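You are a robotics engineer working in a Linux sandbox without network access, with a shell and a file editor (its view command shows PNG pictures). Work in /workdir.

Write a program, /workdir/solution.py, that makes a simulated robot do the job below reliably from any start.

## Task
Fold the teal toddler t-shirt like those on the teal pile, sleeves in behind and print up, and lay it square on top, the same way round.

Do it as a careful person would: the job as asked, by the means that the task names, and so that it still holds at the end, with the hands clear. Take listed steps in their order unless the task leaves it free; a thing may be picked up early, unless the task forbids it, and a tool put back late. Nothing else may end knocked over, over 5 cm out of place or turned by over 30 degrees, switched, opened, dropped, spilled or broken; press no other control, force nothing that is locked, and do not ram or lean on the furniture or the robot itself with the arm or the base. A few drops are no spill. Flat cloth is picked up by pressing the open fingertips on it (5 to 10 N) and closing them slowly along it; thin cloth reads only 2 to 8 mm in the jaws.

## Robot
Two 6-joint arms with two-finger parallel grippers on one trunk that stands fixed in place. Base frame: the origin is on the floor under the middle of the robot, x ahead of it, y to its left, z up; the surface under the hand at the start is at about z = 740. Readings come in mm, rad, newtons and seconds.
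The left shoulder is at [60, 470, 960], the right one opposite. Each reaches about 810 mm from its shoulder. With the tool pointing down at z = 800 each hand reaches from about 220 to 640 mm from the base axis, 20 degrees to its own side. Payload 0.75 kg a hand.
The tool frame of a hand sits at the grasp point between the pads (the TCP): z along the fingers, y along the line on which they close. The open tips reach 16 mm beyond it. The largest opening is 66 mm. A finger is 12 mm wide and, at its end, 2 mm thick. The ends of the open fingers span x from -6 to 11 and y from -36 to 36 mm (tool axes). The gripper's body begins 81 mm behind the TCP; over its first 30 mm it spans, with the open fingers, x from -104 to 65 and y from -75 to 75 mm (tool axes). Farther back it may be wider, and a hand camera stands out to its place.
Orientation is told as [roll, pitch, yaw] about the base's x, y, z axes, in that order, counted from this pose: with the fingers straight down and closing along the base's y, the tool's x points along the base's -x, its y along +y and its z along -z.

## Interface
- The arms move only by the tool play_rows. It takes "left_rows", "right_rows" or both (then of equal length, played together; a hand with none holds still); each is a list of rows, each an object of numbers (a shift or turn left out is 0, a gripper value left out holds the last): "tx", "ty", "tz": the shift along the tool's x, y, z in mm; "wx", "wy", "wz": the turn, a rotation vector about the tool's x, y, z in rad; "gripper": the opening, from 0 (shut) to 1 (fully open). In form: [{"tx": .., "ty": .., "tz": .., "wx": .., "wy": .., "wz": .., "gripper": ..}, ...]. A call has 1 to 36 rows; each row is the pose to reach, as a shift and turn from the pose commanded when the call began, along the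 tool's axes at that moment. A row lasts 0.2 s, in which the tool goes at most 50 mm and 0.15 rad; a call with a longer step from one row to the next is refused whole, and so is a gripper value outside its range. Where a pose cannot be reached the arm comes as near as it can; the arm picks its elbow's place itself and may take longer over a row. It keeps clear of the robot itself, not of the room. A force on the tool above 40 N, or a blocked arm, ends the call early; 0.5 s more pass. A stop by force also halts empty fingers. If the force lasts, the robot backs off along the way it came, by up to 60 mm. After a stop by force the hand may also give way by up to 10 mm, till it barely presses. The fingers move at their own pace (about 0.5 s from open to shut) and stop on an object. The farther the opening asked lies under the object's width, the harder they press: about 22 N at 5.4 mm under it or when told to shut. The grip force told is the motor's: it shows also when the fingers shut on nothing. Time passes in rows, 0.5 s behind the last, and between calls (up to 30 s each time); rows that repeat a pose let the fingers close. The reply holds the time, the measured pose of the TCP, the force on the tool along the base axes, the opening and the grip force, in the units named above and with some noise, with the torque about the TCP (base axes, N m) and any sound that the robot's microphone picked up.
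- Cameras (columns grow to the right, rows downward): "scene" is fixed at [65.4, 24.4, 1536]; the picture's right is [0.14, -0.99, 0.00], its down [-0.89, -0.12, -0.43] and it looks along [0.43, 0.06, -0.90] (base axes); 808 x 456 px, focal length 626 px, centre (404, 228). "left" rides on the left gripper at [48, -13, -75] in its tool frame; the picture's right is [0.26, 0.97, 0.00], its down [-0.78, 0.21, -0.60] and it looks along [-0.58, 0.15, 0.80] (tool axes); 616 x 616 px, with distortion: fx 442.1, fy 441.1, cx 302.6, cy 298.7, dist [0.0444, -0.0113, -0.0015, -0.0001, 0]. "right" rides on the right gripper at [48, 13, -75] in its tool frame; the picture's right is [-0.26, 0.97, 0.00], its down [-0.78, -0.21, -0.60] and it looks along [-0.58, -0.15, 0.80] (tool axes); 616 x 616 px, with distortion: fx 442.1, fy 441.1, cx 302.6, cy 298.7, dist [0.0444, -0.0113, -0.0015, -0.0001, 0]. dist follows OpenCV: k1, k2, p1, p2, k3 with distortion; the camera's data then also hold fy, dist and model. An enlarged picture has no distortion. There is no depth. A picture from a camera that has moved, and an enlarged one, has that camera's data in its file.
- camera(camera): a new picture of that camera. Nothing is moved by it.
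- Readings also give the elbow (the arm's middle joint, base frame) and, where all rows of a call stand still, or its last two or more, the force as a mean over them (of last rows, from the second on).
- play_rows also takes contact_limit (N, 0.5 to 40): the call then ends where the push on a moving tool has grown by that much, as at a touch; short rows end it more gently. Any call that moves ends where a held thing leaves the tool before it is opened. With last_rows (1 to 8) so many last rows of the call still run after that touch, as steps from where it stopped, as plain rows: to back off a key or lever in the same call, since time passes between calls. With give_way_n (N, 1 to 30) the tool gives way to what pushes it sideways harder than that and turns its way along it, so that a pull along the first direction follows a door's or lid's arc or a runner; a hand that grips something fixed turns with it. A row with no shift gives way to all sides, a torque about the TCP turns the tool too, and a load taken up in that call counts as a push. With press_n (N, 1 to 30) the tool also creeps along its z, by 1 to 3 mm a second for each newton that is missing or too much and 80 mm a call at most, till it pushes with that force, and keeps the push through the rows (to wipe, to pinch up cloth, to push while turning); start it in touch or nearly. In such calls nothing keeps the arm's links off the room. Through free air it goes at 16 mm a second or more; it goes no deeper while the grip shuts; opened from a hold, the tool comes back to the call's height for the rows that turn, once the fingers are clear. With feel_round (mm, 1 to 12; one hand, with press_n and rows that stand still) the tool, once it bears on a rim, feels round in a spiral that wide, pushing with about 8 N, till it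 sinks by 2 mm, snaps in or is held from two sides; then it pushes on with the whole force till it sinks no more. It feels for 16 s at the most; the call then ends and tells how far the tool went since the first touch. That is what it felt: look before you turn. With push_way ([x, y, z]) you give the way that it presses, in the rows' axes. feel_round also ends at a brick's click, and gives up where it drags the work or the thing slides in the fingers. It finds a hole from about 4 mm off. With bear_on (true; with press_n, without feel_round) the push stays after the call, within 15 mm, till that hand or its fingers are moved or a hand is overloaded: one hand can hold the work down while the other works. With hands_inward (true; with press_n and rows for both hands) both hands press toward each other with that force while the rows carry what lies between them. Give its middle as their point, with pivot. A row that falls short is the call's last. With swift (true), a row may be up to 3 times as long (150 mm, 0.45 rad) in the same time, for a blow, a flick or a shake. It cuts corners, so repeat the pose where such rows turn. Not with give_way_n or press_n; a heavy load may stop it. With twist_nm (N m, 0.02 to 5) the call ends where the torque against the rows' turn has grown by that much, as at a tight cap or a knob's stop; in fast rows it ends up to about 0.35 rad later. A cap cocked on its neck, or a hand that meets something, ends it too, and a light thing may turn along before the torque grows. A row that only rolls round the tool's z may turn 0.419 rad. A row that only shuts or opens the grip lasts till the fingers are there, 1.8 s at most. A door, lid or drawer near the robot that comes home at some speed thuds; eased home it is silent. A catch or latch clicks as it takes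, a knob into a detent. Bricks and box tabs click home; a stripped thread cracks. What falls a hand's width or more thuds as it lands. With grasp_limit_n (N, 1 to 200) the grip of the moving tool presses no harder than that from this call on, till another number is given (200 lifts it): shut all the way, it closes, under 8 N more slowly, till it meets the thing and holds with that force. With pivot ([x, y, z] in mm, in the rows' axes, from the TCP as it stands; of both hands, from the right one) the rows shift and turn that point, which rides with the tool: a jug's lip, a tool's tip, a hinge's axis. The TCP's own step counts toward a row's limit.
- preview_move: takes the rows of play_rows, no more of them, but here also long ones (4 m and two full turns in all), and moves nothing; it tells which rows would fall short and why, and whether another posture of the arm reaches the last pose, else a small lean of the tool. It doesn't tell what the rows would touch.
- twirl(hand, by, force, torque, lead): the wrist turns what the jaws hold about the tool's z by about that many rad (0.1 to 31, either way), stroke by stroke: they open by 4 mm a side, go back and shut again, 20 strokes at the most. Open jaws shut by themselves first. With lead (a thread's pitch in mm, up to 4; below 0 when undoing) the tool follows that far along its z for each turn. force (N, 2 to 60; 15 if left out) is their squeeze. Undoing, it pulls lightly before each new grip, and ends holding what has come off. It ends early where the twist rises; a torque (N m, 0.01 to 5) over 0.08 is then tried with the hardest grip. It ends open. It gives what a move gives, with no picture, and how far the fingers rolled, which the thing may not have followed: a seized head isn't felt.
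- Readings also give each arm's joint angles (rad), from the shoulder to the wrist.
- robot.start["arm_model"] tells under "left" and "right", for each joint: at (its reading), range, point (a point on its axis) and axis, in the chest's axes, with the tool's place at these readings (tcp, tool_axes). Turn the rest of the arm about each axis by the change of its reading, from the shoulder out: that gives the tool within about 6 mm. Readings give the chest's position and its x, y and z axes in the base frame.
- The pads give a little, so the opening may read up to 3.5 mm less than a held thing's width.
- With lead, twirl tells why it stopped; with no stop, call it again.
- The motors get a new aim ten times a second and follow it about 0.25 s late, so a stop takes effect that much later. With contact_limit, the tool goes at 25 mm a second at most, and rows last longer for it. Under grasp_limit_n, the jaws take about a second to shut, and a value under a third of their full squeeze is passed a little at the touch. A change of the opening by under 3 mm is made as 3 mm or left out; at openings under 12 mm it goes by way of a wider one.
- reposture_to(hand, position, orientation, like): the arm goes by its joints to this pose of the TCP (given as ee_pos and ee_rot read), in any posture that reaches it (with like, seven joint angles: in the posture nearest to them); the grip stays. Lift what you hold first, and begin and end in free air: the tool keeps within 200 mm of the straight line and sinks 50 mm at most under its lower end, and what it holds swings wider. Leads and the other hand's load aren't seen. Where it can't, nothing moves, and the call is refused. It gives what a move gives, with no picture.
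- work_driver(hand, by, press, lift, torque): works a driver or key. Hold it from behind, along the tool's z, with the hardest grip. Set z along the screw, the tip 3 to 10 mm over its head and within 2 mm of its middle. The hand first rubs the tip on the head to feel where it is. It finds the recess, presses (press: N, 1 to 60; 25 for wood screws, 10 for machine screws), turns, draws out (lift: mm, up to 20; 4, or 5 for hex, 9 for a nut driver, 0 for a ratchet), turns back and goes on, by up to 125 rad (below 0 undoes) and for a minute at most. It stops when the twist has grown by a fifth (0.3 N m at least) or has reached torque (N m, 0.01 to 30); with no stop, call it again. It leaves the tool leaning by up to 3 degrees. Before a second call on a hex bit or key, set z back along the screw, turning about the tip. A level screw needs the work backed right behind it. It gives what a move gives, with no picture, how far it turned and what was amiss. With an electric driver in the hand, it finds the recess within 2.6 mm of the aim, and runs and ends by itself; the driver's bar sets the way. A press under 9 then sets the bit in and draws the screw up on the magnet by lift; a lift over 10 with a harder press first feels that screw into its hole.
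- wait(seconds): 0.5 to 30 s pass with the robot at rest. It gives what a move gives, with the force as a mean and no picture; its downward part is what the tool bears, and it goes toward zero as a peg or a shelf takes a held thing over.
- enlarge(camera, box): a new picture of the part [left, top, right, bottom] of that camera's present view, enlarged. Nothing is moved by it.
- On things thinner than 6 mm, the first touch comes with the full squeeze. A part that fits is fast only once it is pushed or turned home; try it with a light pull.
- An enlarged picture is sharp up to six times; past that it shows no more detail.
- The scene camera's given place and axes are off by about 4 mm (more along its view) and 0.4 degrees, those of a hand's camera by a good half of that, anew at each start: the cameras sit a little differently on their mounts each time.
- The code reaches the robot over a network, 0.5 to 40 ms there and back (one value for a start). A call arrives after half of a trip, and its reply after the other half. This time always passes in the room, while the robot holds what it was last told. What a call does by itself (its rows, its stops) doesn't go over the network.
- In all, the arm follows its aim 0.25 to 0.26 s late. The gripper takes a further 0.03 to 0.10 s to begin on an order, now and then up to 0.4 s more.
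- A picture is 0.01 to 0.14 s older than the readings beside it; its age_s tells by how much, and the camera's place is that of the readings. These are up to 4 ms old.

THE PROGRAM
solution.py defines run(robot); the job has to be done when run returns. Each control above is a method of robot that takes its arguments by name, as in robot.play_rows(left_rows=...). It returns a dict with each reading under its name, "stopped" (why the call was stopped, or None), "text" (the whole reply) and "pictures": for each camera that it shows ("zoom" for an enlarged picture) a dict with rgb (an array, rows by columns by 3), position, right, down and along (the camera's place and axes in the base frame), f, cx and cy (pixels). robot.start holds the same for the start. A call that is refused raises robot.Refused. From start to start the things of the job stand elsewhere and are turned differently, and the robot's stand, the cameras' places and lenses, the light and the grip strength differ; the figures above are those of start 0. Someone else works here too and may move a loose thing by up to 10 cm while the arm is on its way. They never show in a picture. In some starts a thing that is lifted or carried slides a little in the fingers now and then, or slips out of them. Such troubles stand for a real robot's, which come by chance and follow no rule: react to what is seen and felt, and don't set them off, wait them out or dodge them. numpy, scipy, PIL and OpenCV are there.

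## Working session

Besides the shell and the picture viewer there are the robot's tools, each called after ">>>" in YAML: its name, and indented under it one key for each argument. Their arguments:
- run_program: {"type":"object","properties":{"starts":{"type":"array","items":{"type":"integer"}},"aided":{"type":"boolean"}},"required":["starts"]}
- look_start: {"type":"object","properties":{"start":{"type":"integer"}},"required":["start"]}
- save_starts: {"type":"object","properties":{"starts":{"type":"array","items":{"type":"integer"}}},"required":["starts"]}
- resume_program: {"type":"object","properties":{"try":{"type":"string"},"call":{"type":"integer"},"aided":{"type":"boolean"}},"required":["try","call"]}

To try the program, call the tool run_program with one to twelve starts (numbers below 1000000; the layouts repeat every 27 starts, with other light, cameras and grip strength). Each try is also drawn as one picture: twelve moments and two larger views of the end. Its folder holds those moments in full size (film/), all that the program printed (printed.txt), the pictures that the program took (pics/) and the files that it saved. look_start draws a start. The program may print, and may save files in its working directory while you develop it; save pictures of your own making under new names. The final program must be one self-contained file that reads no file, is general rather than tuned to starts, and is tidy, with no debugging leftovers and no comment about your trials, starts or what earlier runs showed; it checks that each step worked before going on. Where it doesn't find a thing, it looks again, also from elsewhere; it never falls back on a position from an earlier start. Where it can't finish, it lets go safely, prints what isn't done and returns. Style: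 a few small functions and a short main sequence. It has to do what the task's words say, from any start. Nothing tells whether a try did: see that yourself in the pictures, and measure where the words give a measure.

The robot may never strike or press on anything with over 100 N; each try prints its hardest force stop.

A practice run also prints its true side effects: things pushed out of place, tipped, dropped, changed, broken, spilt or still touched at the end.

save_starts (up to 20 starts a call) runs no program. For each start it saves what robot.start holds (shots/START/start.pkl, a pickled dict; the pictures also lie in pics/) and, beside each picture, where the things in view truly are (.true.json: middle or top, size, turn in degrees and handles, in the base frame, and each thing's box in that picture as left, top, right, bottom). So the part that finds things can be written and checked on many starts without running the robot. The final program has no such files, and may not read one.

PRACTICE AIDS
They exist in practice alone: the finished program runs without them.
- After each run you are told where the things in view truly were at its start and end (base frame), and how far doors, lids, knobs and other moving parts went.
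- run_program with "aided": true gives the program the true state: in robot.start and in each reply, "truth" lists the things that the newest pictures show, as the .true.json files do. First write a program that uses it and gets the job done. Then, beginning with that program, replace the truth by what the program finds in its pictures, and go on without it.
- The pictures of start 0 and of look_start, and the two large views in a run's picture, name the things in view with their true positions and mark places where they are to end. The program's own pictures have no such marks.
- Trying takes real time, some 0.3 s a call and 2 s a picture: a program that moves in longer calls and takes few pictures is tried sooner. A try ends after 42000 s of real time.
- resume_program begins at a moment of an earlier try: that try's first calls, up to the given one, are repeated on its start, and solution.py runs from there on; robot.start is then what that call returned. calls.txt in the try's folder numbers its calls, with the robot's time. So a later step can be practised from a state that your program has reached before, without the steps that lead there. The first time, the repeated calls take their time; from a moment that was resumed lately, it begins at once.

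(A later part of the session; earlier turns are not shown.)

```bash
cd /workdir; cat src/main.py
```

```text
"""Fold the teal t-shirt and lay it square on the teal pile.

The shirt lies on its front. Both sides are folded in by their sleeves, the
collar half is folded over the hem half, and the bundle is turned round on the
table. It takes two hands to carry and only one reaches the pile, so the pile
is slid over, the shirt is laid on it, and the pile is slid back to its place.

Lengths are in mm and angles in degrees. On a garment, u points from the hem to
the collar and v to the left of that.
"""
from collections import namedtuple

import cv2
import numpy as np
from scipy.optimize import least_squares
from scipy.spatial.transform import Rotation

TABLE = 740.0
UP = np.array([0.0, 0.0, 1.0])
SIDE = {"left": 1, "right": -1}


class Trouble(Exception):
    """A step did not go as it should."""


# ---------------------------------------------------------------- geometry

def heading(yaw):
    return np.array([np.cos(np.radians(yaw)), np.sin(np.radians(yaw)), 0.0])


def bearing(direction):
    return np.degrees(np.arctan2(direction[1], direction[0]))


def wrap(angle):
    return (angle + 180) % 360 - 180


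def blend(a, b, share):
    return a + share * (b - a)


class Frame:
    """A place and a direction on the table."""

    def __init__(self, place, yaw):
        self.place, self.yaw = np.array(place[:2], float), float(yaw)

    def axis(self, angle=0):
        return heading(self.yaw + angle)

    def at(self, u, v, height=0):
        return np.append(self.place, TABLE + height) + u * self.axis() + v * self.axis(90)

    def beside(self, u, left, height=0):
        """Like at, but sideways as the robot sees it."""
        return self.at(u, left * np.sign(self.axis()[0]), height)

    def turned_round(self):
        return Frame(self.place, wrap(self.yaw + 180))

    def local(self, points):
        return (np.asarray(points)[..., :2] - self.place) @ np.array([self.axis(), self.axis(90)])[:, :2].T

    def toward(self, other, share):
        return Frame(blend(self.place, other.place, share), self.yaw + share * wrap(other.yaw - self.yaw))

    def close_to(self, other, distance, angle):
        return np.linalg.norm(self.place - other.place) < distance and abs(wrap(self.yaw - other.yaw)) < angle


# ---------------------------------------------------------------- shapes

Shape = namedtuple("Shape", "name outline heights stretch")
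Found = namedtuple("Found", "frame scale rim motif")
Rim = namedtuple("Rim", "points normals")

PILE_HEIGHT = 41
HEM, NECK = -287, 98
SLEEVE = [(-54, 150), (-70, 188), (10, 238), (21, 229), (68, 142)]
OPEN_SIDE = [(HEM, 150)] + SLEEVE
CORNER_IN = [(HEM, 88)] + SLEEVE
SIDE_IN = [(HEM, 88), (89, 90)]
COLLAR = [(101, 62), (112, 50), (102, 32), (NECK, 12)]


def garment(left, right):
    return np.array(left + COLLAR + [(u, -v) for u, v in reversed(right + COLLAR)], float)


def rectangle(u, v, corner):
    quarter = np.array([(u - corner, v), (u, v - corner)], float)
    return np.vstack([quarter, quarter[::-1] * (1, -1), -quarter, quarter[::-1] * (-1, 1)])


FLAT = Shape("open shirt", garment(OPEN_SIDE, OPEN_SIDE), (2, 3), (0.01, 0.01))
NARROWING = [Shape("half-folded shirt", garment(*sides), (2, 4), (0.01, 0.01))
             for sides in [(CORNER_IN, OPEN_SIDE), (SIDE_IN, OPEN_SIDE), (SIDE_IN, CORNER_IN)]]
STRIP = Shape("shirt with both sleeves in", garment(SIDE_IN, SIDE_IN), (3, 6), (0.03, 0.08))
TUCKED = Shape("shirt with its hem turned up", np.maximum(STRIP.outline, (-190, -np.inf)), (3, 8), (0.08, 0.08))
BUNDLE = Shape("folded shirt", np.maximum(STRIP.outline, (-90, -np.inf)), (4, 12), (0.08, 0.08))
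PILE = Shape("pile", rectangle(93, 86, 10), (8, 34), (0.03, 0.03))
FULL_PILE = Shape("pile with the shirt on it", rectangle(97, 92, 8), (8, 48), (0.05, 0.05))


# ---------------------------------------------------------------- seeing

def project(picture, points):
    offset = points - picture["position"]
    depth = np.maximum(offset @ picture["along"], 1e-3)
    x, y = offset @ picture["right"] / depth, offset @ picture["down"] / depth
    k1, k2, p1, p2, k3 = picture.get("dist", np.zeros(5))
    r = np.minimum(x * x + y * y, 2.5)
    radial = 1 + k1 * r + k2 * r ** 2 + k3 * r ** 3
    x, y = x * radial + 2 * p1 * x * y + p2 * (r + 2 * x * x), y * radial + p1 * (r + 2 * y * y) + 2 * p2 * x * y
    return picture["cx"] + picture["f"] * x, picture["cy"] + picture.get("fy", picture["f"]) * y


class Plan:
    """A picture laid flat around a place: where it shows cloth, print and bare table."""

    def __init__(self, picture, place, radius, heights, step):
        self.camera, self.heights, self.step = np.array(picture["position"]), heights, step
        span = np.arange(-radius, radius + step, step)
        self.grid = np.stack(np.meshgrid(place[0] + span, place[1] + span, TABLE + np.mean(heights),
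                                         indexing="ij"), -1)[:, :, 0]
        column, row = (np.clip(c - 0.5, -9, 9999).astype(np.float32) for c in project(picture, self.grid))
        smooth = cv2.GaussianBlur(picture["rgb"].astype(np.float32), (0, 0), 1.0)
        red, green, blue = cv2.remap(smooth, column, row, cv2.INTER_LINEAR).transpose(2, 0, 1)
        teal = self.sift((green - red) / (green + red + 8) > 0.10, cv2.MORPH_OPEN, 3)
        blobs = cv2.findContours(self.sift(teal, cv2.MORPH_CLOSE, 6), cv2.RETR_EXTERNAL, cv2.CHAIN_APPROX_NONE)[0]
        self.cloth = cv2.drawContours(np.zeros(teal.shape, np.uint8), blobs, -1, 1, -1) > 0
        self.print = self.cloth & (teal == 0) & (red > np.median(green[teal > 0]) if teal.any() else False)
        wood = ((red - blue) / (red + blue + 8) > 0.13) & (red > 0.4 * np.percentile(smooth[..., 0], 90))
        self.bare = self.sift(wood & (self.sift(self.cloth, cv2.MORPH_CLOSE, 30) == 0), cv2.MORPH_OPEN, 3) > 0

    def sift(self, mask, operation, size):
        width = int(size / self.step / 2 + 0.5) * 2 + 1
        return cv2.morphologyEx(mask.astype(np.uint8), operation, np.ones((width, width), np.uint8))

    def rim(self):
        """Where cloth borders on bare table. The camera sees the foot of near edges and the top of far ones."""
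        cloth = self.cloth.astype(np.uint8)
        cells = np.argwhere(cloth > cv2.erode(cloth, cv2.getStructuringElement(cv2.MORPH_CROSS, (3, 3))))
        slope = np.stack(np.gradient(cv2.GaussianBlur(cloth.astype(np.float32), (0, 0), 3 / self.step)), -1)
        normals = -slope[tuple(cells.T)]
        normals /= np.linalg.norm(normals, axis=1, keepdims=True) + 1e-9
        beyond = np.rint(cells + normals * np.array([5, 10])[:, None, None] / self.step).astype(int)
        real = self.bare[tuple(np.clip(beyond, 0, len(cloth) - 1).T)].any(1)
        points, normals = self.grid[tuple(cells[real].T)], normals[real]
        near = ((points - self.camera)[:, :2] * normals).sum(1) < 0
        return Rim(self.raised(points, np.where(near, *self.heights)) + normals * self.step / 2, normals)

    def raised(self, points, height):
        """Where things that show at these points of the plan are, if they lie at this height."""
        rays = points - self.camera
        return (self.camera + rays * ((TABLE + height - self.camera[2]) / rays[:, 2])[:, None])[:, :2]

    def search(self, outline, yaws, place, reach):
        """The frame in which the outline best parts cloth from table."""
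        votes = (self.cloth.astype(np.float32) - self.bare)[::2, ::2]
        grid, step = self.grid[::2, ::2, :2], 2 * self.step
        allowed = np.linalg.norm(grid - place, axis=-1) < reach
        middle = (outline.max(0) + outline.min(0)) / 2
        half = int(np.linalg.norm(outline - middle, axis=1).max() / step) + 8
        best = None
        for yaw in yaws:
            corners = Frame((0, 0), -yaw).local(outline - middle)[:, ::-1] / step + half
            inside = cv2.fillPoly(np.zeros((2 * half + 1,) * 2, np.float32), [np.rint(corners).astype(np.int32)], 1)
            stencil = cv2.dilate(inside, np.ones((11, 11))) * -1 + inside * 2
            score = np.where(allowed, cv2.filter2D(votes, -1, stencil, borderType=cv2.BORDER_CONSTANT), -np.inf)
            cell = np.unravel_index(score.argmax(), score.shape)
            if best is None or score[cell] > best[0]:
                best = score[cell], Frame(Frame(grid[cell], yaw).at(*-middle), yaw)
        return best[1]

    def match(self, frame, outline):
        """The shares of a band along the outline that are seen, and that show cloth within and table without."""
        cells, cloth, bare = self.grid[::3, ::3].reshape(-1, 3), self.cloth[::3, ::3].ravel(), self.bare[::3, ::3].ravel()
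        outside = np.min([off_outline(frame.local(self.raised(cells, height)), outline) for height in self.heights], 0)
        band = (abs(outside) > 12) & (abs(outside) < 28)
        seen = band & (cloth | bare)
        return seen.sum() / band.sum(), (seen & (cloth == (outside < 0))).sum() / (seen.sum() + 1)


def off_outline(points, outline):
    """How far each point lies outside the outline."""
    sides = np.roll(outline, -1, 0) - outline
    offsets = points[:, None] - outline
    offsets -= np.clip((offsets * sides).sum(-1) / (sides * sides).sum(-1), 0, 1)[..., None] * sides
    nearest = np.linalg.norm(offsets, axis=-1).argmin(1)
    offsets, sides = offsets[np.arange(len(points)), nearest], sides[nearest]
    return np.linalg.norm(offsets, axis=1) * np.sign(sides[:, 0] * offsets[:, 1] - sides[:, 1] * offsets[:, 0])


def fit(points, shape, rough):
    """The frame and the stretch with which the shape's outline runs through the points."""
    def cost(guess):
        misfit = off_outline(Frame(guess, guess[2]).local(points), shape.outline * guess[3:])
        return np.r_[np.arcsinh(misfit / 2), 4 * (guess[3:] - 1) / shape.stretch, (guess[:2] - rough.place) / 20]

    best = least_squares(cost, [*rough.place, rough.yaw, 1, 1], x_scale=[1, 1, 0.3, 0.005, 0.005]).x
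    return Frame(best, best[2]), best[3:]


def find(picture, shape, expected, reach=130, turn=32):
    """The shape near where it is expected, or None."""
    middle = expected.at(*(shape.outline.max(0) + shape.outline.min(0)) / 2)[:2]
    plan = Plan(picture, middle, reach + np.ptp(shape.outline, axis=0).max() * 0.75, shape.heights, 2)
    rough = plan.search(shape.outline, expected.yaw + np.arange(-turn, turn + 1, 4), middle, reach)
    rim = plan.rim()
    points = rim.points[abs(off_outline(rough.local(rim.points), shape.outline)) < 25]
    if len(points) < 90:
        return None
    frame, scale = fit(points, shape, rough)
    seen, agreeing = plan.match(frame, shape.outline * scale)
    if seen < 0.35 or agreeing < 0.94:
        return None
    motif = plan.raised(plan.grid[plan.print], shape.heights[1] + 6)
    return Found(frame, scale, rim, motif[off_outline(frame.local(motif), shape.outline) < 15])


def edge_offset(rim, point, outward, half_span, most=25):
    """How far beyond the point the cloth's edge with this outward direction runs, or None if it isn't seen."""
    along, across = Frame(point, bearing(outward)).local(rim.points).T
    fits = (rim.normals @ outward[:2] > 0.75) & (abs(across) < half_span) & (abs(along) < most)
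    return np.median(along[fits]) if fits.sum() >= 6 else None


# ---------------------------------------------------------------- moving

Way = namedtuple("Way", "tip axes opening step", defaults=(None, None, None, 45))

SHOULDER = {hand: np.array([60.0, 470.0 * side, 960.0]) for hand, side in SIDE.items()}
STRAIGHT_DOWN = np.diag([-1.0, 1.0, -1.0])
TCP_TO_TIP, WRIST_TO_TIP = 16, 216
FULL_OPENING = 66
MOST_ROWS, MOST_TURN = 36, 0.14


def lean(axes, toward, angle):
    """Lean the hand's body toward a level direction."""
    hinge = np.cross(UP, toward)
    return Rotation.from_rotvec(hinge / np.linalg.norm(hinge) * np.radians(angle)).as_matrix() @ axes


def downward(yaw, forward=0):
    """Fingers down and camera facing along yaw, with the body leaning that way."""
    return lean(Rotation.from_euler("z", yaw, degrees=True).as_matrix() @ STRAIGHT_DOWN, heading(yaw), forward)


def within_reach(hand, tip, axes):
    """The same axes, leaning toward the shoulder as far as the arm needs to get there."""
    for angle in np.arange(0, 40, 0.5):
        leaning = lean(axes, SHOULDER[hand] - tip, angle)
        wrist = tip - WRIST_TO_TIP * leaning[:, 2] - SHOULDER[hand]
        if np.hypot(np.hypot(*wrist[:2]) - 302, wrist[2] - 46) < 294 or np.hypot(*wrist[:2]) < 302:
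            break
    return leaning


def between(a, b, share):
    turn = Rotation.from_matrix(a.axes.T @ b.axes).as_rotvec()
    return Way(blend(a.tip, b.tip, share), a.axes @ Rotation.from_rotvec(share * turn).as_matrix(),
               blend(a.opening, b.opening, share))


def row_count(a, b):
    turn = Rotation.from_matrix(a.axes.T @ b.axes).magnitude()
    return int(np.ceil(max(np.linalg.norm(b.tip - a.tip) / b.step, turn / MOST_TURN, 1)))


def row(start, way):
    shift = (way.tip - start.tip - TCP_TO_TIP * (way.axes - start.axes)[:, 2]) @ start.axes
    turn = Rotation.from_matrix(start.axes.T @ way.axes).as_rotvec()
    numbers = [*shift, *turn, np.clip(way.opening / FULL_OPENING, 0, 1)]
    return dict(zip(["tx", "ty", "tz", "wx", "wy", "wz", "gripper"], map(float, numbers)))


class Arms:
    """Both arms, each steered by the middle of its fingertips."""

    def __init__(self, robot):
        self.robot, self.reading = robot, robot.start
        self.aim = {hand: self.felt(hand) for hand in SIDE}

    def felt(self, hand):
        axes = Rotation.from_euler("xyz", self.reading[hand + "_ee_rot"]).as_matrix() @ STRAIGHT_DOWN
        return Way(self.reading[hand + "_ee_pos"] + TCP_TO_TIP * axes[:, 2], axes, self.reading[hand + "_finger_gap"])

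    def lag(self, hand):
        return self.aim[hand].tip - self.felt(hand).tip

    def pressing(self, hand):
        return self.reading[hand + "_contact_force"][2]

    def picture(self, camera):
        picture = self.robot.camera(camera=camera)["pictures"][camera]
        return {name: np.asarray(value) for name, value in picture.items()}

    def move(self, paths):
        """Take the hands through their waypoints in step. What a waypoint leaves out stays as it was."""
        here, plan = {hand: self.aim[hand] for hand in paths}, []
        for ways in zip(*paths.values()):
            there = {}
            for hand, way in zip(paths, ways):
                way = Way(*(old if new is None else new for old, new in zip(here[hand], way)))
                there[hand] = way._replace(axes=within_reach(hand, way.tip, way.axes))
            count = max(row_count(here[hand], there[hand]) for hand in paths)
            plan += [{hand: between(here[hand], there[hand], (k + 1) / count) for hand in paths} for k in range(count)]
            here = there
        for first in range(0, len(plan), MOST_ROWS):
            self.play(plan[first:first + MOST_ROWS])

    def play(self, plan):
        self.reading = self.robot.play_rows(**{hand + "_rows": [row(self.aim[hand], ways[hand]) for ways in plan]
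< truncated lines 319-403 >
...errors")

OVERHANG = 8
CREEP, TAUT = 6, 3


def check_held(arms, hands, least):
    if min(arms.felt(hand).opening for hand in hands) < least:
        raise Trouble("the cloth is not in the fingers")


def reach_of(hand, point):
    return np.linalg.norm((point - SHOULDER[hand])[:2])


def give_of(hand, point):
    """How far under the table to aim for a light press: the arm is softer the farther it reaches."""
    return np.clip((reach_of(hand, point) - 250) / 20, 6, 13)


def edge_shift(rim, hold):
    """The shift that takes a hold onto the cloth's edge, and as far from the side edge as its flank says."""
    shift = aside = np.zeros(3)
    if hold.flank is not None:
        aside = hold.flank / np.linalg.norm(hold.flank)
        shift = aside * (edge_offset(rim, hold.edge + hold.flank - 24 * hold.outward, aside, 18) or 0)
    offset = edge_offset(rim, hold.edge + shift - 16 * aside, hold.outward, 25)
    if offset is None:
        raise Trouble("the cloth's edge is not where it was")
    return shift + offset * hold.outward


def pinch(arms, shape, frame, holds):
    """Press the open fingers down astride an edge and draw the outer one in. Returns how far off the edges were."""
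    middle = {hand: hold.edge + hold.outward * (OVERHANG - hold.bite) / 2 for hand, hold in holds.items()}
    hover = 10 + 2 * shape.heights[1]
    arms.move({hand: [Way(middle[hand] + 70 * UP, hold.axes, hold.bite + OVERHANG),
                      Way(middle[hand] + hover * UP, step=25)] for hand, hold in holds.items()})
    check_unmoved(arms, shape, frame)
    shift = {hand: edge_shift(Plan(arms.picture(hand), hold.edge, 70, shape.heights, 1).rim(), hold)
             for hand, hold in holds.items()}
    spot = {hand: middle[hand] + shift[hand] + arms.lag(hand) * (1, 1, 0) for hand in holds}
    give = {hand: give_of(hand, spot[hand]) * UP for hand in holds}
    arms.move({hand: [Way(spot[hand] + (hover - 4) * UP), Way(spot[hand] - give[hand], step=8), Way()] for hand in holds})
    for _ in range(3):
        amiss = [hand for hand in holds if not 10 < arms.pressing(hand) < 19]
        if amiss:
            arms.move({hand: [Way(arms.aim[hand].tip + 0.4 * give[hand] * np.sign(arms.pressing(hand) - 15)), Way()]
                       for hand in amiss})
    arms.move({hand: [Way(arms.aim[hand].tip - hold.outward * (hold.bite + OVERHANG) / 2, opening=0, step=4.5), Way()]
               for hand, hold in holds.items()})
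    check_held(arms, holds, 1)
    return shift


def facing_out(frame, side, forward=16):
    """A hand that closes along the frame's u and leans away from the other hand."""
    return downward(np.clip((frame.yaw + 90) % 180 - 90 + side * 90, -97, 97), forward)


def take_end(arms, shape, found, inset, bite, tilt):
    """Pinch both corners of the end opposite the collar. Pressing makes the hands creep inward."""
    frame, back, holds = found.frame, found.frame.axis(180), {}
    u, half_width = shape.outline[0] * found.scale
    for hand, side in SIDE.items():
        aside = frame.beside(0, side) - frame.at(0, 0)
        flank = half_width + (edge_offset(found.rim, frame.beside(u + 24, side * half_width), aside, 18) or 0)
        v = min(flank, half_width + 3) - inset + CREEP
        hold = Hold(frame.beside(u, side * v), back, lean(facing_out(frame, side), back, tilt), bite, aside * (flank - v))
        holds[hand] = hold._replace(edge=hold.edge + edge_shift(found.rim, hold))
    errors = pinch(arms, shape, frame, holds)
    left, right = (hold.edge - bite * back for hold in holds.values())
    return Grasp(Frame((left + right) / 2, frame.yaw), np.linalg.norm(left - right) / 2 - CREEP + TAUT, errors)


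def carry(arms, grasp, frame, path, step=20):
    """Take the held end through these (u, height) of the frame."""
    arms.move({hand: [Way(frame.beside(u, side * grasp.half_span, height) + grasp.errors[hand], facing_out(frame, side),
                          step=step) for u, height in path] for hand, side in SIDE.items()})


def release(arms, frame):
    """Open the fingers and draw them off the end that they held."""
    def path(hand):
        clear = arms.aim[hand].tip + frame.beside(27, 5 * SIDE[hand]) - frame.at(0, 0)
        return [Way(opening=arms.felt(hand).opening + 18), Way(clear, step=13), Way(clear + 65 * UP)]

    arms.move({hand: path(hand) for hand in SIDE})
    arms.park()


def slide(arms, start, goal, spots):
    """Press the cloth at one spot for each hand (u, v, the hand's yaw) and take it along the table."""
    def way(hand, share, height=None, step=45):
        (u, v, yaw), frame = spots[hand], start.toward(goal, share)
        tip, outward = frame.at(u, v), frame.axis(yaw)
        offset = height * UP if height else SPREAD * outward - 0.85 * give_of(hand, tip) * UP
        return Way(tip + offset, downward(frame.yaw + yaw, 19), 50, step)

    travel = max(np.linalg.norm(way(hand, 1).tip - way(hand, 0).tip) for hand in spots)
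    shares = np.linspace(0, 1, int(travel / 15 + abs(wrap(goal.yaw - start.yaw)) / 15) + 2)[1:]
    arms.move({hand: [way(hand, 0, 90), way(hand, 0, 25, 30), way(hand, 0, 8, 12), way(hand, 0, step=12)] for hand in spots})
    arms.move({hand: [way(hand, share) for share in shares] + [way(hand, 1, 20, 15), way(hand, 1, 90)] for hand in spots})
    arms.park()


# ---------------------------------------------------------------- moving the pile

def push_pile(arms, start, goal, back=0):
    """Push the pile along with the right hand's open fingers, which lean back from it by the given angle."""
    course = bearing(start.toward(goal, 0.5).local(goal.place))
    side = 90 * round(course / 90)
    depth = 84 if side % 180 else 93
    across = -np.clip(depth * np.tan(np.radians(course - side)), -45, 45)

    def way(share, gap, height, step):
        pile = start.toward(goal, share)
        facing = Frame(pile.place, pile.yaw + side)
        axes = lean(downward(facing.yaw if side % 180 else pile.yaw), facing.axis(180), back)
        return Way(facing.at(-depth - 6 - gap, across, height), axes, FULL_OPENING, step)

    shares = np.linspace(0, 1, int(np.linalg.norm(goal.place - start.place) / 40) + 2)
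    arms.move({"right": [way(0, 30, 140, 45), way(0, 30, 40, 30), way(0, 30, 10, 15)]})
    if arms.lag("right")[2] < -18:
        raise Trouble("the fingers have come down on the pile")
    arms.move({"right": [way(0, 0, 10, 10)] + [way(share, 0, 10, 20) for share in shares[1:]]
               + [way(1, 25, 15, 15), way(1, 35, 150, 40)]})


class Pile:
    """The pile, and the place that it came from once it has been moved."""

    def __init__(self):
        self.frame, self.home, self.shape = None, None, PILE

    def spot(self, arms):
        self.frame = spot_pile(arms, self.shape, self.frame)

    def push(self, arms, goal):
        self.home = self.home or self.frame
        start, self.frame = self.frame, goal
        push_pile(arms, start, goal, 0 if self.shape is PILE else 22)

    def make_room(self, arms, shape, frame):
        """Push the pile aside if it lies where this shape is to go."""
        outline = np.array([frame.at(u, v) for u, v in shape.outline])
        self.frame = self.frame or spot_pile(arms, self.shape)
        sides = np.vstack([np.linspace(a, b, 12) for a, b in zip(outline, np.roll(outline, 1, 0))])
        room = off_outline(self.frame.local(sides), PILE.outline).min()
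        if room < 25:
            self.spot(arms)
            self.push(arms, Frame(self.frame.at(0, room - 50), self.frame.yaw))

    def fetch(self, arms):
        """Bring the pile to where both hands reach it."""
        self.spot(arms)
        for _ in range(3):
            place = np.array([np.clip(self.frame.place[0] - 60, 348, 360), -140])
            self.push(arms, Frame(place, np.clip(wrap(bearing(place - self.frame.place) - 90), -5, 18)))
            arms.park()
            self.frame = see(arms, PILE, self.frame).frame
            if self.frame.close_to(Frame(place, 0), 35, 25):
                return
        raise Trouble("the pile has not come within reach")

    def put_back(self, arms):
        for _ in range(4):
            self.spot(arms)
            if self.frame.close_to(self.home, 32, 18):
                return
            self.push(arms, self.home)
        raise Trouble("the pile is not back in its place")


# ---------------------------------------------------------------- the steps

SLEEVE_LANDING, SLEEVE_RISE = (-14, 0), 30
CORNER_LANDING, CORNER_RISE = (HEM + 35, 42), 28
TUCK, TUCK_SHORT, FOLD_SHORT, TUCK_SLACK, FOLD_RISE, SPREAD = True, 182, 78, 4, 0.7, 5
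FOLD_BITE, FOLD_LEAN, FOLD_INSET, LAY_BEYOND, LAY_DIP = 32, 8, 20, 12, 4
ARC = [(0, 0), (0.1, 0.42), (0.28, 0.82), (0.5, 1), (0.72, 0.82), (0.9, 0.38), (1, 0)]


def centre(arms, shape, shirt, pile, near, grip):
    """Slide the shirt in front of the robot with its near end at this x, pressing it at grip (u, v) or short of it."""
    def spot(hand, side):
        u = next(u for u in range(grip[0], -400, -10) if reach_of(hand, shirt.at(u, side * grip[1])) < 650)
        return u, side * grip[1], side * 65

    for _ in range(4):
        found = see(arms, shape, shirt, 200, 40)
        shirt, goal = found.frame, Frame((near - shape.outline[0, 0] * found.scale[0], 0), 0)
        if shirt.close_to(goal, 22, 5) and shirt.place[0] > goal.place[0] - 10:
            return shirt
        pile.make_room(arms, shape, goal)
        slide(arms, shirt, goal, {hand: spot(hand, side) for hand, side in SIDE.items()})
        shirt = goal
    raise Trouble("the shirt has not come within reach")


def fold_in(arms, shirt, hand, before, after, edge, slant, landing, rise):
    """Take a side edge at (u, v), where it slants by so much toward the hem, and lay it over on the back."""
    side, shirt = SIDE[hand], see(arms, before, shirt).frame
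    outward = shirt.axis(side * (90 + slant))
    hold = Hold(shirt.beside(edge[0], side * edge[1]), outward, lean(downward(shirt.yaw + side * slant), outward, 3), 26)
    shift = pinch(arms, before, shirt, {hand: hold})[hand]
    start, end = hold.edge - hold.bite * outward + shift, shirt.beside(landing[0], side * landing[1]) + shift
    arms.move({hand: [Way(blend(start, end, share) + (12 + high * rise) * UP,
                          downward(shirt.yaw + side * slant * (1 - 2 * share)), 0, 25) for share, high in ARC]})
    check_held(arms, [hand], 0.3)
    clear = end - 35 * shirt.axis(side * (90 - slant)) + 15 * UP
    arms.move({hand: [Way(opening=22), Way(clear, step=15), Way(clear + 60 * UP)]})
    arms.park([hand])
    return see(arms, after, shirt).frame


def fold_corner(arms, shirt, hand, before, after):
    return fold_in(arms, shirt, hand, before, after, (HEM + 25, 150), 0, CORNER_LANDING, CORNER_RISE)


def fold_sleeve(arms, shirt, hand, before, after):
    return fold_in(arms, shirt, hand, before, after, (-32, 212), 32, SLEEVE_LANDING, SLEEVE_RISE)


def fold_up(arms, shirt, before, after, short, tilt, slack):
    """Lift the near end and lay it down so far short of the neck."""
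    found, bite = see(arms, before, shirt), 26
    grasp, shirt = take_end(arms, before, found, 15, bite, tilt), found.frame
    start, end = shirt.local(grasp.frame.place), np.array([NECK * found.scale[0] - short - bite, 0])
    rise = FOLD_RISE * (end - start)[0] / 2
    for part in ARC[:4], ARC[4:]:
        arms.move({hand: [Way(shirt.at(*blend(start, end, share) + (0, side * (grasp.half_span - slack * share)),
                                       12 + 8 * share + high * rise) + grasp.errors[hand], facing_out(shirt, side), step=20)
                          for share, high in part] for hand, side in SIDE.items()})
        check_held(arms, SIDE, 0.3)
    release(arms, shirt)
    return see(arms, after, shirt).frame


def turn_up_hem(arms, shirt):
    return fold_up(arms, shirt, STRIP, TUCKED, TUCK_SHORT, 2, TUCK_SLACK)


def fold_in_half(arms, shirt):
    if not TUCK:
        return fold_up(arms, shirt, STRIP, BUNDLE, 25, 2, 0)
    return fold_up(arms, shirt, TUCKED, BUNDLE, FOLD_SHORT, 4, 0)


def turn_round(arms, bundle):
    """Turn the folded shirt on the table till its collar points to the robot."""
    ready = Frame((360, 122), 170)
    for _ in range(5):
        bundle = see(arms, BUNDLE, bundle, turn=44).frame
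        if bundle.close_to(ready, 35, 12):
            return bundle
        turn = wrap(ready.yaw - bundle.yaw) * (bundle.place[0] < 510)
        goal = Frame((385, 50), bundle.yaw + turn / 2) if abs(turn) > 100 or not turn else ready
        angle = 90 - wrap(goal.yaw - bundle.yaw) / 2 - bundle.yaw
        u, v, _ = 64 * heading(angle)
        slide(arms, bundle, goal, {"left": (u, v, angle - 28), "right": (-u, -v, angle - 152)})
        bundle = goal
    raise Trouble("the shirt has not turned round")


def lay_on_pile(arms, bundle, pile):
    """Lift the shirt by its fold and lay it on the pile from the collar onward, which turns its print up."""
    target, found, bite = see(arms, PILE, pile.frame).frame, see(arms, BUNDLE, bundle), FOLD_BITE
    grasp = take_end(arms, BUNDLE, found, FOLD_INSET, bite, FOLD_LEAN)
    length = (NECK - BUNDLE.outline[0, 0]) * found.scale[0]
    hanging, onward = length - bite, target.turned_round()
    clear = hanging + PILE_HEIGHT + 40
    carry(arms, grasp, grasp.frame, [(0, 15), (15, 0.45 * hanging), (45, 0.8 * hanging), (70, clear)])
    check_held(arms, SIDE, 0.5)
    first, end = -length / 2 - LAY_BEYOND, length / 2 - bite
    carry(arms, grasp, onward, [(first, clear)] * 3, 15)
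    arc = [(first, hanging - LAY_DIP), (end - hanging, hanging - LAY_DIP - 8), (end - 25, 22), (end, 16)]
    carry(arms, grasp, onward, [(u, PILE_HEIGHT + height) for u, height in arc], 15)
    pile.frame, pile.shape = target, FULL_PILE
    release(arms, onward)
    find(arms.picture("scene"), FULL_PILE, target)


def fold_and_stack(arms, pile):
    arms.park()
    shirt = attempt(arms, centre, FLAT, Frame((520, 50), 0), pile, 258, (-45, 115))
    shapes = [FLAT, *NARROWING, STRIP]
    for k, (step, hand) in enumerate([(fold_corner, "left"), (fold_sleeve, "left"), (fold_corner, "right"), (fold_sleeve, "right")]):
        shirt = attempt(arms, step, shirt, hand, *shapes[k:k + 2])
    shirt = attempt(arms, centre, STRIP, shirt, pile, 286, (-90, 62))
    if TUCK:
        shirt = attempt(arms, turn_up_hem, shirt)
        shirt = attempt(arms, centre, TUCKED, shirt, pile, 290, (-140, 62))
    shirt = attempt(arms, fold_in_half, shirt)
    shirt = attempt(arms, turn_round, shirt)
    attempt(arms, pile.fetch)
    attempt(arms, lay_on_pile, shirt, pile)


def run(robot):
    arms, pile = Arms(robot), Pile()
    try:
        fold_and_stack(arms, pile)
    except Trouble as trouble:
        print("The shirt is not folded and on the pile:", trouble)
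        arms.let_go()
    try:
        if pile.home:
            attempt(arms, pile.put_back)
    except Trouble as trouble:
        print("The pile is not back in its place:", trouble)
    arms.let_go()
```

```bash
cd /workdir; sed -n 315,408p src/main.py; cat dev/hook.py
```

```text
            self.play(plan[first:first + MOST_ROWS])

    def play(self, plan):
        self.reading = self.robot.play_rows(**{hand + "_rows": [row(self.aim[hand], ways[hand]) for ways in plan]
                                               for hand in plan[0]})
        self.aim.update(plan[-1])
        if self.reading["stopped"] or "out of reach" in self.reading["text"]:
            self.aim.update({hand: self.felt(hand)._replace(opening=way.opening) for hand, way in plan[-1].items()})
            raise Trouble(self.reading["stopped"] or "a place is out of reach")

    def park(self, hands=SIDE):
        self.move({hand: [Way(np.array([340, 400 * SIDE[hand], 950]), downward(70 * SIDE[hand], 10), 40)]
                   for hand in hands})

    def let_go(self):
        """Set down whatever hangs from the hands, open them and take them out of the way."""
        low = {hand: np.append(aim.tip[:2], min(aim.tip[2], TABLE + PILE_HEIGHT + 20)) if aim.opening < 1 else aim.tip
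               for hand, aim in self.aim.items()}
        self.move({hand: [Way(tip, step=20), Way(opening=30), Way(), Way(np.append(tip[:2], max(tip[2], TABLE + 150)))]
                   for hand, tip in low.items()})
        self.park()


def both(path):
    return {hand: path(side) for hand, side in SIDE.items()}


def attempt(arms, step, *arguments):
    """Every step begins by looking, so one that goes wrong can be begun again."""
    for tries_left in (2, 1, 0):
        try:
            return step(arms, *arguments)
        except Trouble:
            if not tries_left:
                raise
            arms.let_go()


# ---------------------------------------------------------------- looking

def middle_of(shape, frame):
    return frame.at(*(shape.outline.max(0) + shape.outline.min(0)) / 2)


def look_down(arms, shape, expected, height, reach=130, turn=32):
    """Look for the shape with the camera of the hand on its side."""
    spot = Frame(middle_of(shape, expected), (expected.yaw + 90) % 180 - 90)
    hand = "left" if spot.place[1] > 0 else "right"
    arms.move({hand: [Way(spot.at(-30, 0, height), downward(spot.yaw, 25), FULL_OPENING), Way()]})
    return find(arms.picture(hand), shape, expected, reach, turn)


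def see(arms, shape, expected, reach=130, turn=32):
    """Find the shape from above, else with the hands out of the way, else with a hand's camera."""
    found = find(arms.picture("scene"), shape, expected, reach, turn)
    if found is None:
        arms.park()
        found = find(arms.picture("scene"), shape, expected, reach, turn)
    if found is None:
        found = look_down(arms, shape, expected, 300, reach, turn)
        arms.park()
    if found is None:
        raise Trouble(f"the {shape.name} is not to be seen")
    return found


def spot_pile(arms, shape, expected=None):
    """The pile's frame, seen closely by the right hand."""
    found = expected and look_down(arms, shape, expected, 150)
    for place in (430, -400), (430, -540), (430, -260), (330, -400), (520, -400):
        if found:
            break
        found = look_down(arms, shape, Frame(place, 0), 290, 200, 48)
        found = found and look_down(arms, shape, found.frame, 150)
    if not found:
        raise Trouble(f"the {shape.name} is not to be seen")
    return found.frame


def check_unmoved(arms, shape, frame):
    found = find(arms.picture("scene"), shape, frame)
    if found and not found.frame.close_to(frame, 20, 8):
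        raise Trouble(f"the {shape.name} has been moved")


# ---------------------------------------------------------------- handling cloth

Hold = namedtuple("Hold", "edge outward axes bite flank", defaults=(None,))
Grasp = namedtuple("Grasp", "frame half_span errors")

OVERHANG = 8
CREEP, TAUT = 6, 3




# ======== dev hook
import os as _os, sys as _sys, pickle as _pickle, traceback as _tb
def _log(*a):
    with open('log.txt','a') as f: print(*a,file=f)
def _where():
    f=_sys._getframe(2); n=[]
    while f:
        c=f.f_code.co_name
        if c not in('attempt','run','_run','move','play','picture','fold_and_stack','<module>') and f.f_globals is globals() and c[0] not in '<_': n.append(c)
        f=f.f_back
    return '.'.join(n[::-1])
class _Proxy:
    def __init__(s,r): s.r=r; s.start=r.start; s.Refused=r.Refused; s.n=0; s.last=r.start; s.arms=None
    def keep(s,r,cam,name):
        pic=r['pictures'][cam]; cv2.imwrite(name+'.png',pic['rgb'][:,:,::-1])
        _pickle.dump({**{k:v for k,v in {**s.last,**r}.items() if k!='pictures'},'cam':'scene' if cam=='zoom' else cam,'pic':{k:v for k,v in pic.items() if k!='rgb'}},open(name+'.pkl','wb'))
    def camera(s,camera):
        r=s.r.camera(camera=camera); s.n+=1; w=_where(); s.keep(r,camera,'%03d_%s_%s'%(s.n,camera[0],w)); s.truth=r.get('truth',[])
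        if camera=='scene': s.scene={k:np.asarray(v) for k,v in r['pictures']['scene'].items()}
        _log(f'#{s.n} pic {camera} {w}',*[f"{t['name'][:6]}:{t['centre']},{t.get('yaw')}" +(f" c={t['own_corners'][:2]} n={t['neck']}" if 'neck' in t else '') for t in s.truth if camera=='scene' or 'spot' in w])
        return r
    def snap(s,w):
        for cam in CAMS:
            r=s.r.camera(camera=cam); s.n+=1; s.keep(r,cam,'%03d_%s_snap.%s'%(s.n,cam[0],w))
            if cam=='scene': _log(f'#{s.n} snap',*[f"c={t['own_corners'][:2]} n={t['neck']}" for t in r.get('truth',[]) if 'neck' in t])
    def zoom(s,name,c,half=150,z=770):
        P=np.array([[c[0]+i*half,c[1]+j*half,z] for i in(-1,1) for j in(-1,1)]); uv=np.stack(project(s.scene,P),-1)
        lo=np.maximum(uv.min(0),0); hi=np.minimum(uv.max(0),[808,456])
        r=s.r.enlarge(camera='scene',box=[int(lo[0]),int(lo[1]),int(hi[0]),int(hi[1])]); s.n+=1; s.keep(r,'zoom',name)
    def play_rows(s,**kw):
        r=s.last=s.r.play_rows(**kw); s.n+=1; s.hands=[k[:-5] for k in kw if k.endswith('_rows')]; return r
    def __getattr__(s,k):
        def f(**kw):
            s.n+=1; r=getattr(s.r,k)(**kw); _log(f'#{s.n} {k}',r['stopped'],r['text'][:200] if k!='wait' else ''); return r
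        return f
_play=Arms.play
def _logged_play(s,plan,*a,**k):
    try: _play(s,plan,*a,**k)
    finally:
        l=s.reading; w=_where()
        if not w.endswith('park') or l['stopped']:
            _log(f"#{s.robot.n} t={l['clock']:.1f} {w}",*[f"{h[0].upper()} {np.round(p.tip).astype(int)} e={np.round(s.felt(h).tip-p.tip).astype(int)} F={np.round(l[h+'_contact_force']).astype(int)} g={l[h+'_finger_gap']}/{l[h+'_gripper_force']:.0f}" for h,p in plan[-1].items()],l['stopped'] or '',' | '.join(x for x in l['text'].split('\n') if 'short' in x or 'sound' in x.lower())[:200])
    if w.split('.')[0] in SNAP and w.split('.')[-1] in('carry','release','fold_up') or w.split('.')[0] in SNAP and w.endswith('pinch') and list(plan[-1].values())[0].opening==0:
        s.robot.snap(w)
Arms.play=_logged_play
SNAP=('lay_on_pile',); CAMS=('scene',)
_find=find; _match=Plan.match; _q=[None]
def _logged_match(s,*a):
    r=_match(s,*a); _q[0]=np.round(r,2); return r
Plan.match=_logged_match
def find(picture,shape,expected,*a):
    _q[0]=None; f=_find(picture,shape,expected,*a)
    _log('   find',shape.name,_q[0],'exp',expected.place.round(),round(expected.yaw),'->',f and f'{f.frame.place.round()} {f.frame.yaw:.1f} size {(np.ptp(shape.outline,axis=0)*f.scale).round()}'+(f' motif {len(f.motif)} {f.frame.local(f.motif).mean(0).round()}' if len(f.motif)>50 else ''))
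    return f
_edge=edge_offset
def edge_offset(*a,**k):
    r=_edge(*a,**k); _log('   edge',r if r is None else round(r,1)); return r
_init=Trouble.__init__
def _trouble(s,*a): _init(s,*a); _log('TROUBLE',_where(),*a)
Trouble.__init__=_trouble
def _after(name,where):
    f=globals()[name]
    def _g(arms,*a):
        r=f(arms,*a); arms.robot.zoom(name,where(r,*a)); return r
    globals()[name]=_g
_after('fold_in_half',lambda r,*a:r.place); _after('fold_sleeve',lambda r,*a:r.at(-170,0)); _after('fold_corner',lambda r,*a:r.at(-170,-40)); _after('turn_up_hem',lambda r,*a:r.at(-60,0)); _after('turn_round',lambda r,*a:r.place); _after('lay_on_pile',lambda r,b,p:p.frame.place)
_run=run
def run(robot):
    n=int(_os.getcwd().split('start')[-1].split('_')[0]); globals()['RUN']=int(_os.path.basename(_os.getcwd()).split('_')[0]); globals().update(VARIANT(n)); _log('variant',VARIANT(n))
    try: _run(_Proxy(robot))
    except Exception: _log(_tb.format_exc()[-900:])
```

>>> run_program:
  starts: [162,163,164,165,166,167,168,169,170,171,172,173]
  aided: true

```text
start 162: the program ran to its end; ended at 230 s after 145 calls; force stops 1, the hardest at 40 N; side effects: none; picture: runs/032_start162/film.png
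truly, at the start (base frame, mm): teal toddler t-shirt middle [439.0, 88.0, 742.0], its own corners (two of the hem, then the upper outer ends) [[215.0, -33.0, 742.0], [256.0, 265.0, 743.0], [570.0, 303.0, 743.0], [508.0, -153.0, 743.0]], the middle of its top edge [617.0, 64.0, 742.0], 100% lying open; folded teal t-shirt middle [376.0, -301.0, 770.0], turned -104.0 degrees; folded teal t-shirt middle [381.0, -298.0, 750.0], turned -107.0 degrees
truly, at the end (base frame, mm): teal toddler t-shirt middle [362.0, -307.0, 794.0], its own corners (two of the hem, then the upper outer ends) [[332.0, -270.0, 794.0], [360.0, -348.0, 791.0], [393.0, -299.0, 799.0], [401.0, -324.0, 782.0]], the middle of its top edge [468.0, -348.0, 771.0], 32% lying open; folded teal t-shirt middle [365.0, -317.0, 770.0], turned -107.0 degrees; folded teal t-shirt middle [374.0, -316.0, 750.0], turned -107.0 degrees

start 163: the program ran to its end; ended at 67 s after 46 calls; force stops 0; side effects: none; picture: runs/032_start163/film.png
truly, at the start (base frame, mm): teal toddler t-shirt middle [433.0, 64.0, 742.0], its own corners (two of the hem, then the upper outer ends) [[233.0, -93.0, 742.0], [223.0, 208.0, 743.0], [526.0, 298.0, 743.0], [542.0, -162.0, 743.0]], the middle of its top edge [613.0, 70.0, 742.0], 100% lying open; folded teal t-shirt middle [320.0, -409.0, 770.0], turned -94.0 degrees; folded teal t-shirt middle [325.0, -404.0, 750.0], turned -96.0 degrees
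truly, at the end (base frame, mm): teal toddler t-shirt middle [450.0, 2.0, 744.0], its own corners (two of the hem, then the upper outer ends) [[239.0, -126.0, 742.0], [277.0, 27.0, 756.0], [533.0, 221.0, 742.0], [540.0, -224.0, 742.0]], the middle of its top edge [630.0, 2.0, 742.0], 93% lying open; folded teal t-shirt middle [320.0, -409.0, 770.0], turned -94.0 degrees; folded teal t-shirt middle [325.0, -404.0, 750.0], turned -96.0 degrees
The shirt is not folded and on the pile: the open shirt is not to be seen

start 164: the program ran to its end; ended at 221 s after 137 calls; force stops 0; side effects: none; picture: runs/032_start164/film.png
truly, at the start (base frame, mm): teal toddler t-shirt middle [454.0, 43.0, 742.0], its own corners (two of the hem, then the upper outer ends) [[244.0, -101.0, 742.0], [254.0, 200.0, 743.0], [562.0, 270.0, 743.0], [548.0, -190.0, 743.0]], the middle of its top edge [634.0, 37.0, 742.0], 100% lying open; folded teal t-shirt middle [424.0, -363.0, 770.0], turned -79.0 degrees; folded teal t-shirt middle [429.0, -354.0, 750.0], turned -82.0 degrees
truly, at the end (base frame, mm): teal toddler t-shirt middle [412.0, -368.0, 796.0], its own corners (two of the hem, then the upper outer ends) [[475.0, -313.0, 788.0], [430.0, -435.0, 791.0], [448.0, -344.0, 804.0], [459.0, -383.0, 799.0]], the middle of its top edge [517.0, -356.0, 775.0], 30% lying open; folded teal t-shirt middle [413.0, -365.0, 770.0], turned -83.0 degrees; folded teal t-shirt middle [419.0, -361.0, 750.0], turned -84.0 degrees

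start 165: the program ran to its end; ended at 210 s after 122 calls; force stops 0; side effects: none; picture: runs/032_start165/film.png
truly, at the start (base frame, mm): teal toddler t-shirt middle [435.0, -54.0, 742.0], its own corners (two of the hem, then the upper outer ends) [[220.0, -191.0, 742.0], [241.0, 110.0, 742.0], [551.0, 168.0, 743.0], [520.0, -291.0, 743.0]], the middle of its top edge [614.0, -67.0, 742.0], 100% lying open; folded teal t-shirt middle [339.0, -520.0, 770.0], turned -61.0 degrees; folded teal t-shirt middle [339.0, -513.0, 750.0], turned -63.0 degrees
truly, at the end (base frame, mm): teal toddler t-shirt middle [337.0, -540.0, 793.0], its own corners (two of the hem, then the upper outer ends) [[386.0, -488.0, 788.0], [412.0, -569.0, 792.0], [367.0, -504.0, 802.0], [386.0, -530.0, 790.0]], the middle of its top edge [429.0, -484.0, 769.0], 31% lying open; folded teal t-shirt middle [338.0, -545.0, 770.0], turned -66.0 degrees; folded teal t-shirt middle [338.0, -538.0, 750.0], turned -65.0 degrees

start 166: the program ran to its end; ended at 218 s after 135 calls; force stops 0; side effects: none; picture: runs/032_start166/film.png
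truly, at the start (base frame, mm): teal toddler t-shirt middle [442.0, 28.0, 742.0], its own corners (two of the hem, then the upper outer ends) [[244.0, -132.0, 742.0], [230.0, 169.0, 743.0], [532.0, 263.0, 743.0], [554.0, -197.0, 743.0]], the middle of its top edge [622.0, 37.0, 742.0], 100% lying open; folded teal t-shirt middle [357.0, -430.0, 770.0], turned -92.0 degrees; folded teal t-shirt middle [363.0, -425.0, 750.0], turned -95.0 degrees
truly, at the end (base frame, mm): teal toddler t-shirt middle [357.0, -414.0, 791.0], its own corners (two of the hem, then the upper outer ends) [[417.0, -362.0, 789.0], [402.0, -488.0, 793.0], [401.0, -387.0, 792.0], [399.0, -437.0, 787.0]], the middle of its top edge [468.0, -430.0, 775.0], 33% lying open; folded teal t-shirt middle [372.0, -420.0, 750.0], turned -95.0 degrees

start 167: the program ran to its end; ended at 102 s after 70 calls; force stops 0; side effects: none; picture: runs/032_start167/film.png
truly, at the start (base frame, mm): teal toddler t-shirt middle [438.0, 49.0, 742.0], its own corners (two of the hem, then the upper outer ends) [[217.0, -77.0, 742.0], [251.0, 222.0, 742.0], [564.0, 267.0, 743.0], [512.0, -191.0, 743.0]], the middle of its top edge [617.0, 29.0, 742.0], 100% lying open; folded teal t-shirt middle [454.0, -430.0, 770.0], turned -81.0 degrees; folded teal t-shirt middle [459.0, -420.0, 750.0], turned -84.0 degrees
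truly, at the end (base frame, mm): teal toddler t-shirt middle [477.0, 9.0, 747.0], its own corners (two of the hem, then the upper outer ends) [[315.0, 2.0, 753.0], [319.0, 15.0, 749.0], [573.0, -17.0, 753.0], [562.0, 46.0, 758.0]], the middle of its top edge [649.0, 20.0, 742.0], 55% lying open; folded teal t-shirt middle [454.0, -430.0, 770.0], turned -81.0 degrees; folded teal t-shirt middle [459.0, -420.0, 750.0], turned -84.0 degrees
The shirt is not folded and on the pile: the cloth's edge is not where it was

start 168: the program ran to its end; ended at 244 s after 144 calls; force stops 0; side effects: none; picture: runs/032_start168/film.png
truly, at the start (base frame, mm): teal toddler t-shirt middle [413.0, -26.0, 742.0], its own corners (two of the hem, then the upper outer ends) [[187.0, -142.0, 742.0], [234.0, 155.0, 742.0], [549.0, 186.0, 743.0], [477.0, -269.0, 743.0]], the middle of its top edge [591.0, -54.0, 742.0], 100% lying open; folded teal t-shirt middle [439.0, -407.0, 770.0], turned -62.0 degrees; folded teal t-shirt middle [440.0, -399.0, 750.0], turned -64.0 degrees
truly, at the end (base frame, mm): teal toddler t-shirt middle [435.0, -397.0, 796.0], its own corners (two of the hem, then the upper outer ends) [[447.0, -290.0, 793.0], [492.0, -449.0, 797.0], [461.0, -356.0, 801.0], [487.0, -408.0, 795.0]], the middle of its top edge [527.0, -353.0, 782.0], 29% lying open; folded teal t-shirt middle [447.0, -389.0, 770.0], turned -66.0 degrees; folded teal t-shirt middle [436.0, -393.0, 750.0], turned -65.0 degrees

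start 169: the program ran to its end; ended at 138 s after 105 calls; force stops 0; side effects: none; picture: runs/032_start169/film.png
truly, at the start (base frame, mm): teal toddler t-shirt middle [454.0, 134.0, 742.0], its own corners (two of the hem, then the upper outer ends) [[307.0, -72.0, 742.0], [213.0, 214.0, 743.0], [479.0, 385.0, 743.0], [622.0, -53.0, 743.0]], the middle of its top edge [626.0, 190.0, 742.0], 100% lying open; folded teal t-shirt middle [421.0, -275.0, 770.0], turned -58.0 degrees; folded teal t-shirt middle [421.0, -270.0, 750.0], turned -61.0 degrees
truly, at the end (base frame, mm): teal toddler t-shirt middle [456.0, 10.0, 744.0], its own corners (two of the hem, then the upper outer ends) [[243.0, -118.0, 742.0], [297.0, 19.0, 759.0], [540.0, 228.0, 742.0], [543.0, -215.0, 742.0]], the middle of its top edge [636.0, 9.0, 742.0], 92% lying open; folded teal t-shirt middle [442.0, -316.0, 770.0], turned -59.0 degrees; folded teal t-shirt middle [442.0, -307.0, 750.0], turned -61.0 degrees
The shirt is not folded and on the pile: the open shirt is not to be seen
The pile is not back in its place: the pile is not to be seen

start 170: the program ran to its end; ended at 223 s after 135 calls; force stops 0; side effects: none; picture: runs/032_start170/film.png
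truly, at the start (base frame, mm): teal toddler t-shirt middle [420.0, 64.0, 742.0], its own corners (two of the hem, then the upper outer ends) [[191.0, -46.0, 742.0], [246.0, 250.0, 742.0], [561.0, 272.0, 743.0], [477.0, -181.0, 743.0]], the middle of its top edge [597.0, 31.0, 742.0], 100% lying open; folded teal t-shirt middle [368.0, -359.0, 770.0], turned -86.0 degrees; folded teal t-shirt middle [374.0, -353.0, 750.0], turned -89.0 degrees
truly, at the end (base frame, mm): teal toddler t-shirt middle [360.0, -360.0, 795.0], its own corners (two of the hem, then the upper outer ends) [[403.0, -301.0, 791.0], [294.0, -411.0, 797.0], [395.0, -349.0, 799.0], [418.0, -341.0, 796.0]], the middle of its top edge [472.0, -361.0, 782.0], 31% lying open; folded teal t-shirt middle [381.0, -363.0, 750.0], turned -89.0 degrees

start 171: the program ran to its end; ended at 42 s after 25 calls; force stops 1, the hardest at 64 N; side effects: none; picture: runs/032_start171/film.png
truly, at the start (base frame, mm): teal toddler t-shirt middle [438.0, 72.0, 742.0], its own corners (two of the hem, then the upper outer ends) [[192.0, 8.0, 742.0], [303.0, 288.0, 742.0], [617.0, 249.0, 743.0], [448.0, -179.0, 743.0]], the middle of its top edge [606.0, 6.0, 742.0], 100% lying open; folded teal t-shirt middle [463.0, -377.0, 770.0], turned -70.0 degrees; folded teal t-shirt middle [466.0, -366.0, 750.0], turned -73.0 degrees
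truly, at the end (base frame, mm): teal toddler t-shirt middle [465.0, 11.0, 743.0], its own corners (two of the hem, then the upper outer ends) [[257.0, -120.0, 742.0], [291.0, 176.0, 742.0], [548.0, 233.0, 742.0], [560.0, -223.0, 742.0]], the middle of its top edge [637.0, 8.0, 742.0], 100% lying open; folded teal t-shirt middle [463.0, -377.0, 770.0], turned -70.0 degrees; folded teal t-shirt middle [466.0, -366.0, 750.0], turned -73.0 degrees
The shirt is not folded and on the pile: stopped in row 2 (left hand): the force on the tool passed its limit at 64 N (the readings are from after the stop); the commanded pose is now the measured one

start 172: the program ran to its end; ended at 221 s after 139 calls; force stops 0; side effects: none; picture: runs/032_start172/film.png
truly, at the start (base frame, mm): teal toddler t-shirt middle [444.0, 47.0, 742.0], its own corners (two of the hem, then the upper outer ends) [[303.0, -165.0, 742.0], [201.0, 118.0, 742.0], [461.0, 298.0, 743.0], [618.0, -135.0, 743.0]], the middle of its top edge [614.0, 108.0, 742.0], 100% lying open; folded teal t-shirt middle [440.0, -383.0, 770.0], turned -74.0 degrees; folded teal t-shirt middle [443.0, -372.0, 750.0], turned -76.0 degrees
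truly, at the end (base frame, mm): teal toddler t-shirt middle [433.0, -355.0, 793.0], its own corners (two of the hem, then the upper outer ends) [[419.0, -314.0, 787.0], [480.0, -384.0, 790.0], [466.0, -343.0, 799.0], [488.0, -339.0, 799.0]], the middle of its top edge [535.0, -343.0, 782.0], 31% lying open; folded teal t-shirt middle [442.0, -351.0, 770.0], turned -73.0 degrees; folded teal t-shirt middle [449.0, -346.0, 750.0], turned -75.0 degrees

start 173: the program ran to its end; ended at 239 s after 136 calls; force stops 0; side effects: none; picture: runs/032_start173/film.png
truly, at the start (base frame, mm): teal toddler t-shirt middle [437.0, 115.0, 742.0], its own corners (two of the hem, then the upper outer ends) [[239.0, -45.0, 742.0], [225.0, 256.0, 742.0], [527.0, 350.0, 743.0], [549.0, -110.0, 743.0]], the middle of its top edge [617.0, 124.0, 742.0], 100% lying open; folded teal t-shirt middle [446.0, -387.0, 770.0], turned -96.0 degrees; folded teal t-shirt middle [451.0, -383.0, 750.0], turned -99.0 degrees
truly, at the end (base frame, mm): teal toddler t-shirt middle [415.0, -378.0, 793.0], its own corners (two of the hem, then the upper outer ends) [[485.0, -353.0, 786.0], [437.0, -450.0, 795.0], [479.0, -369.0, 792.0], [456.0, -391.0, 790.0]], the middle of its top edge [529.0, -400.0, 779.0], 34% lying open; folded teal t-shirt middle [427.0, -379.0, 770.0], turned -103.0 degrees; folded teal t-shirt middle [414.0, -376.0, 750.0], turned -100.0 degrees
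```

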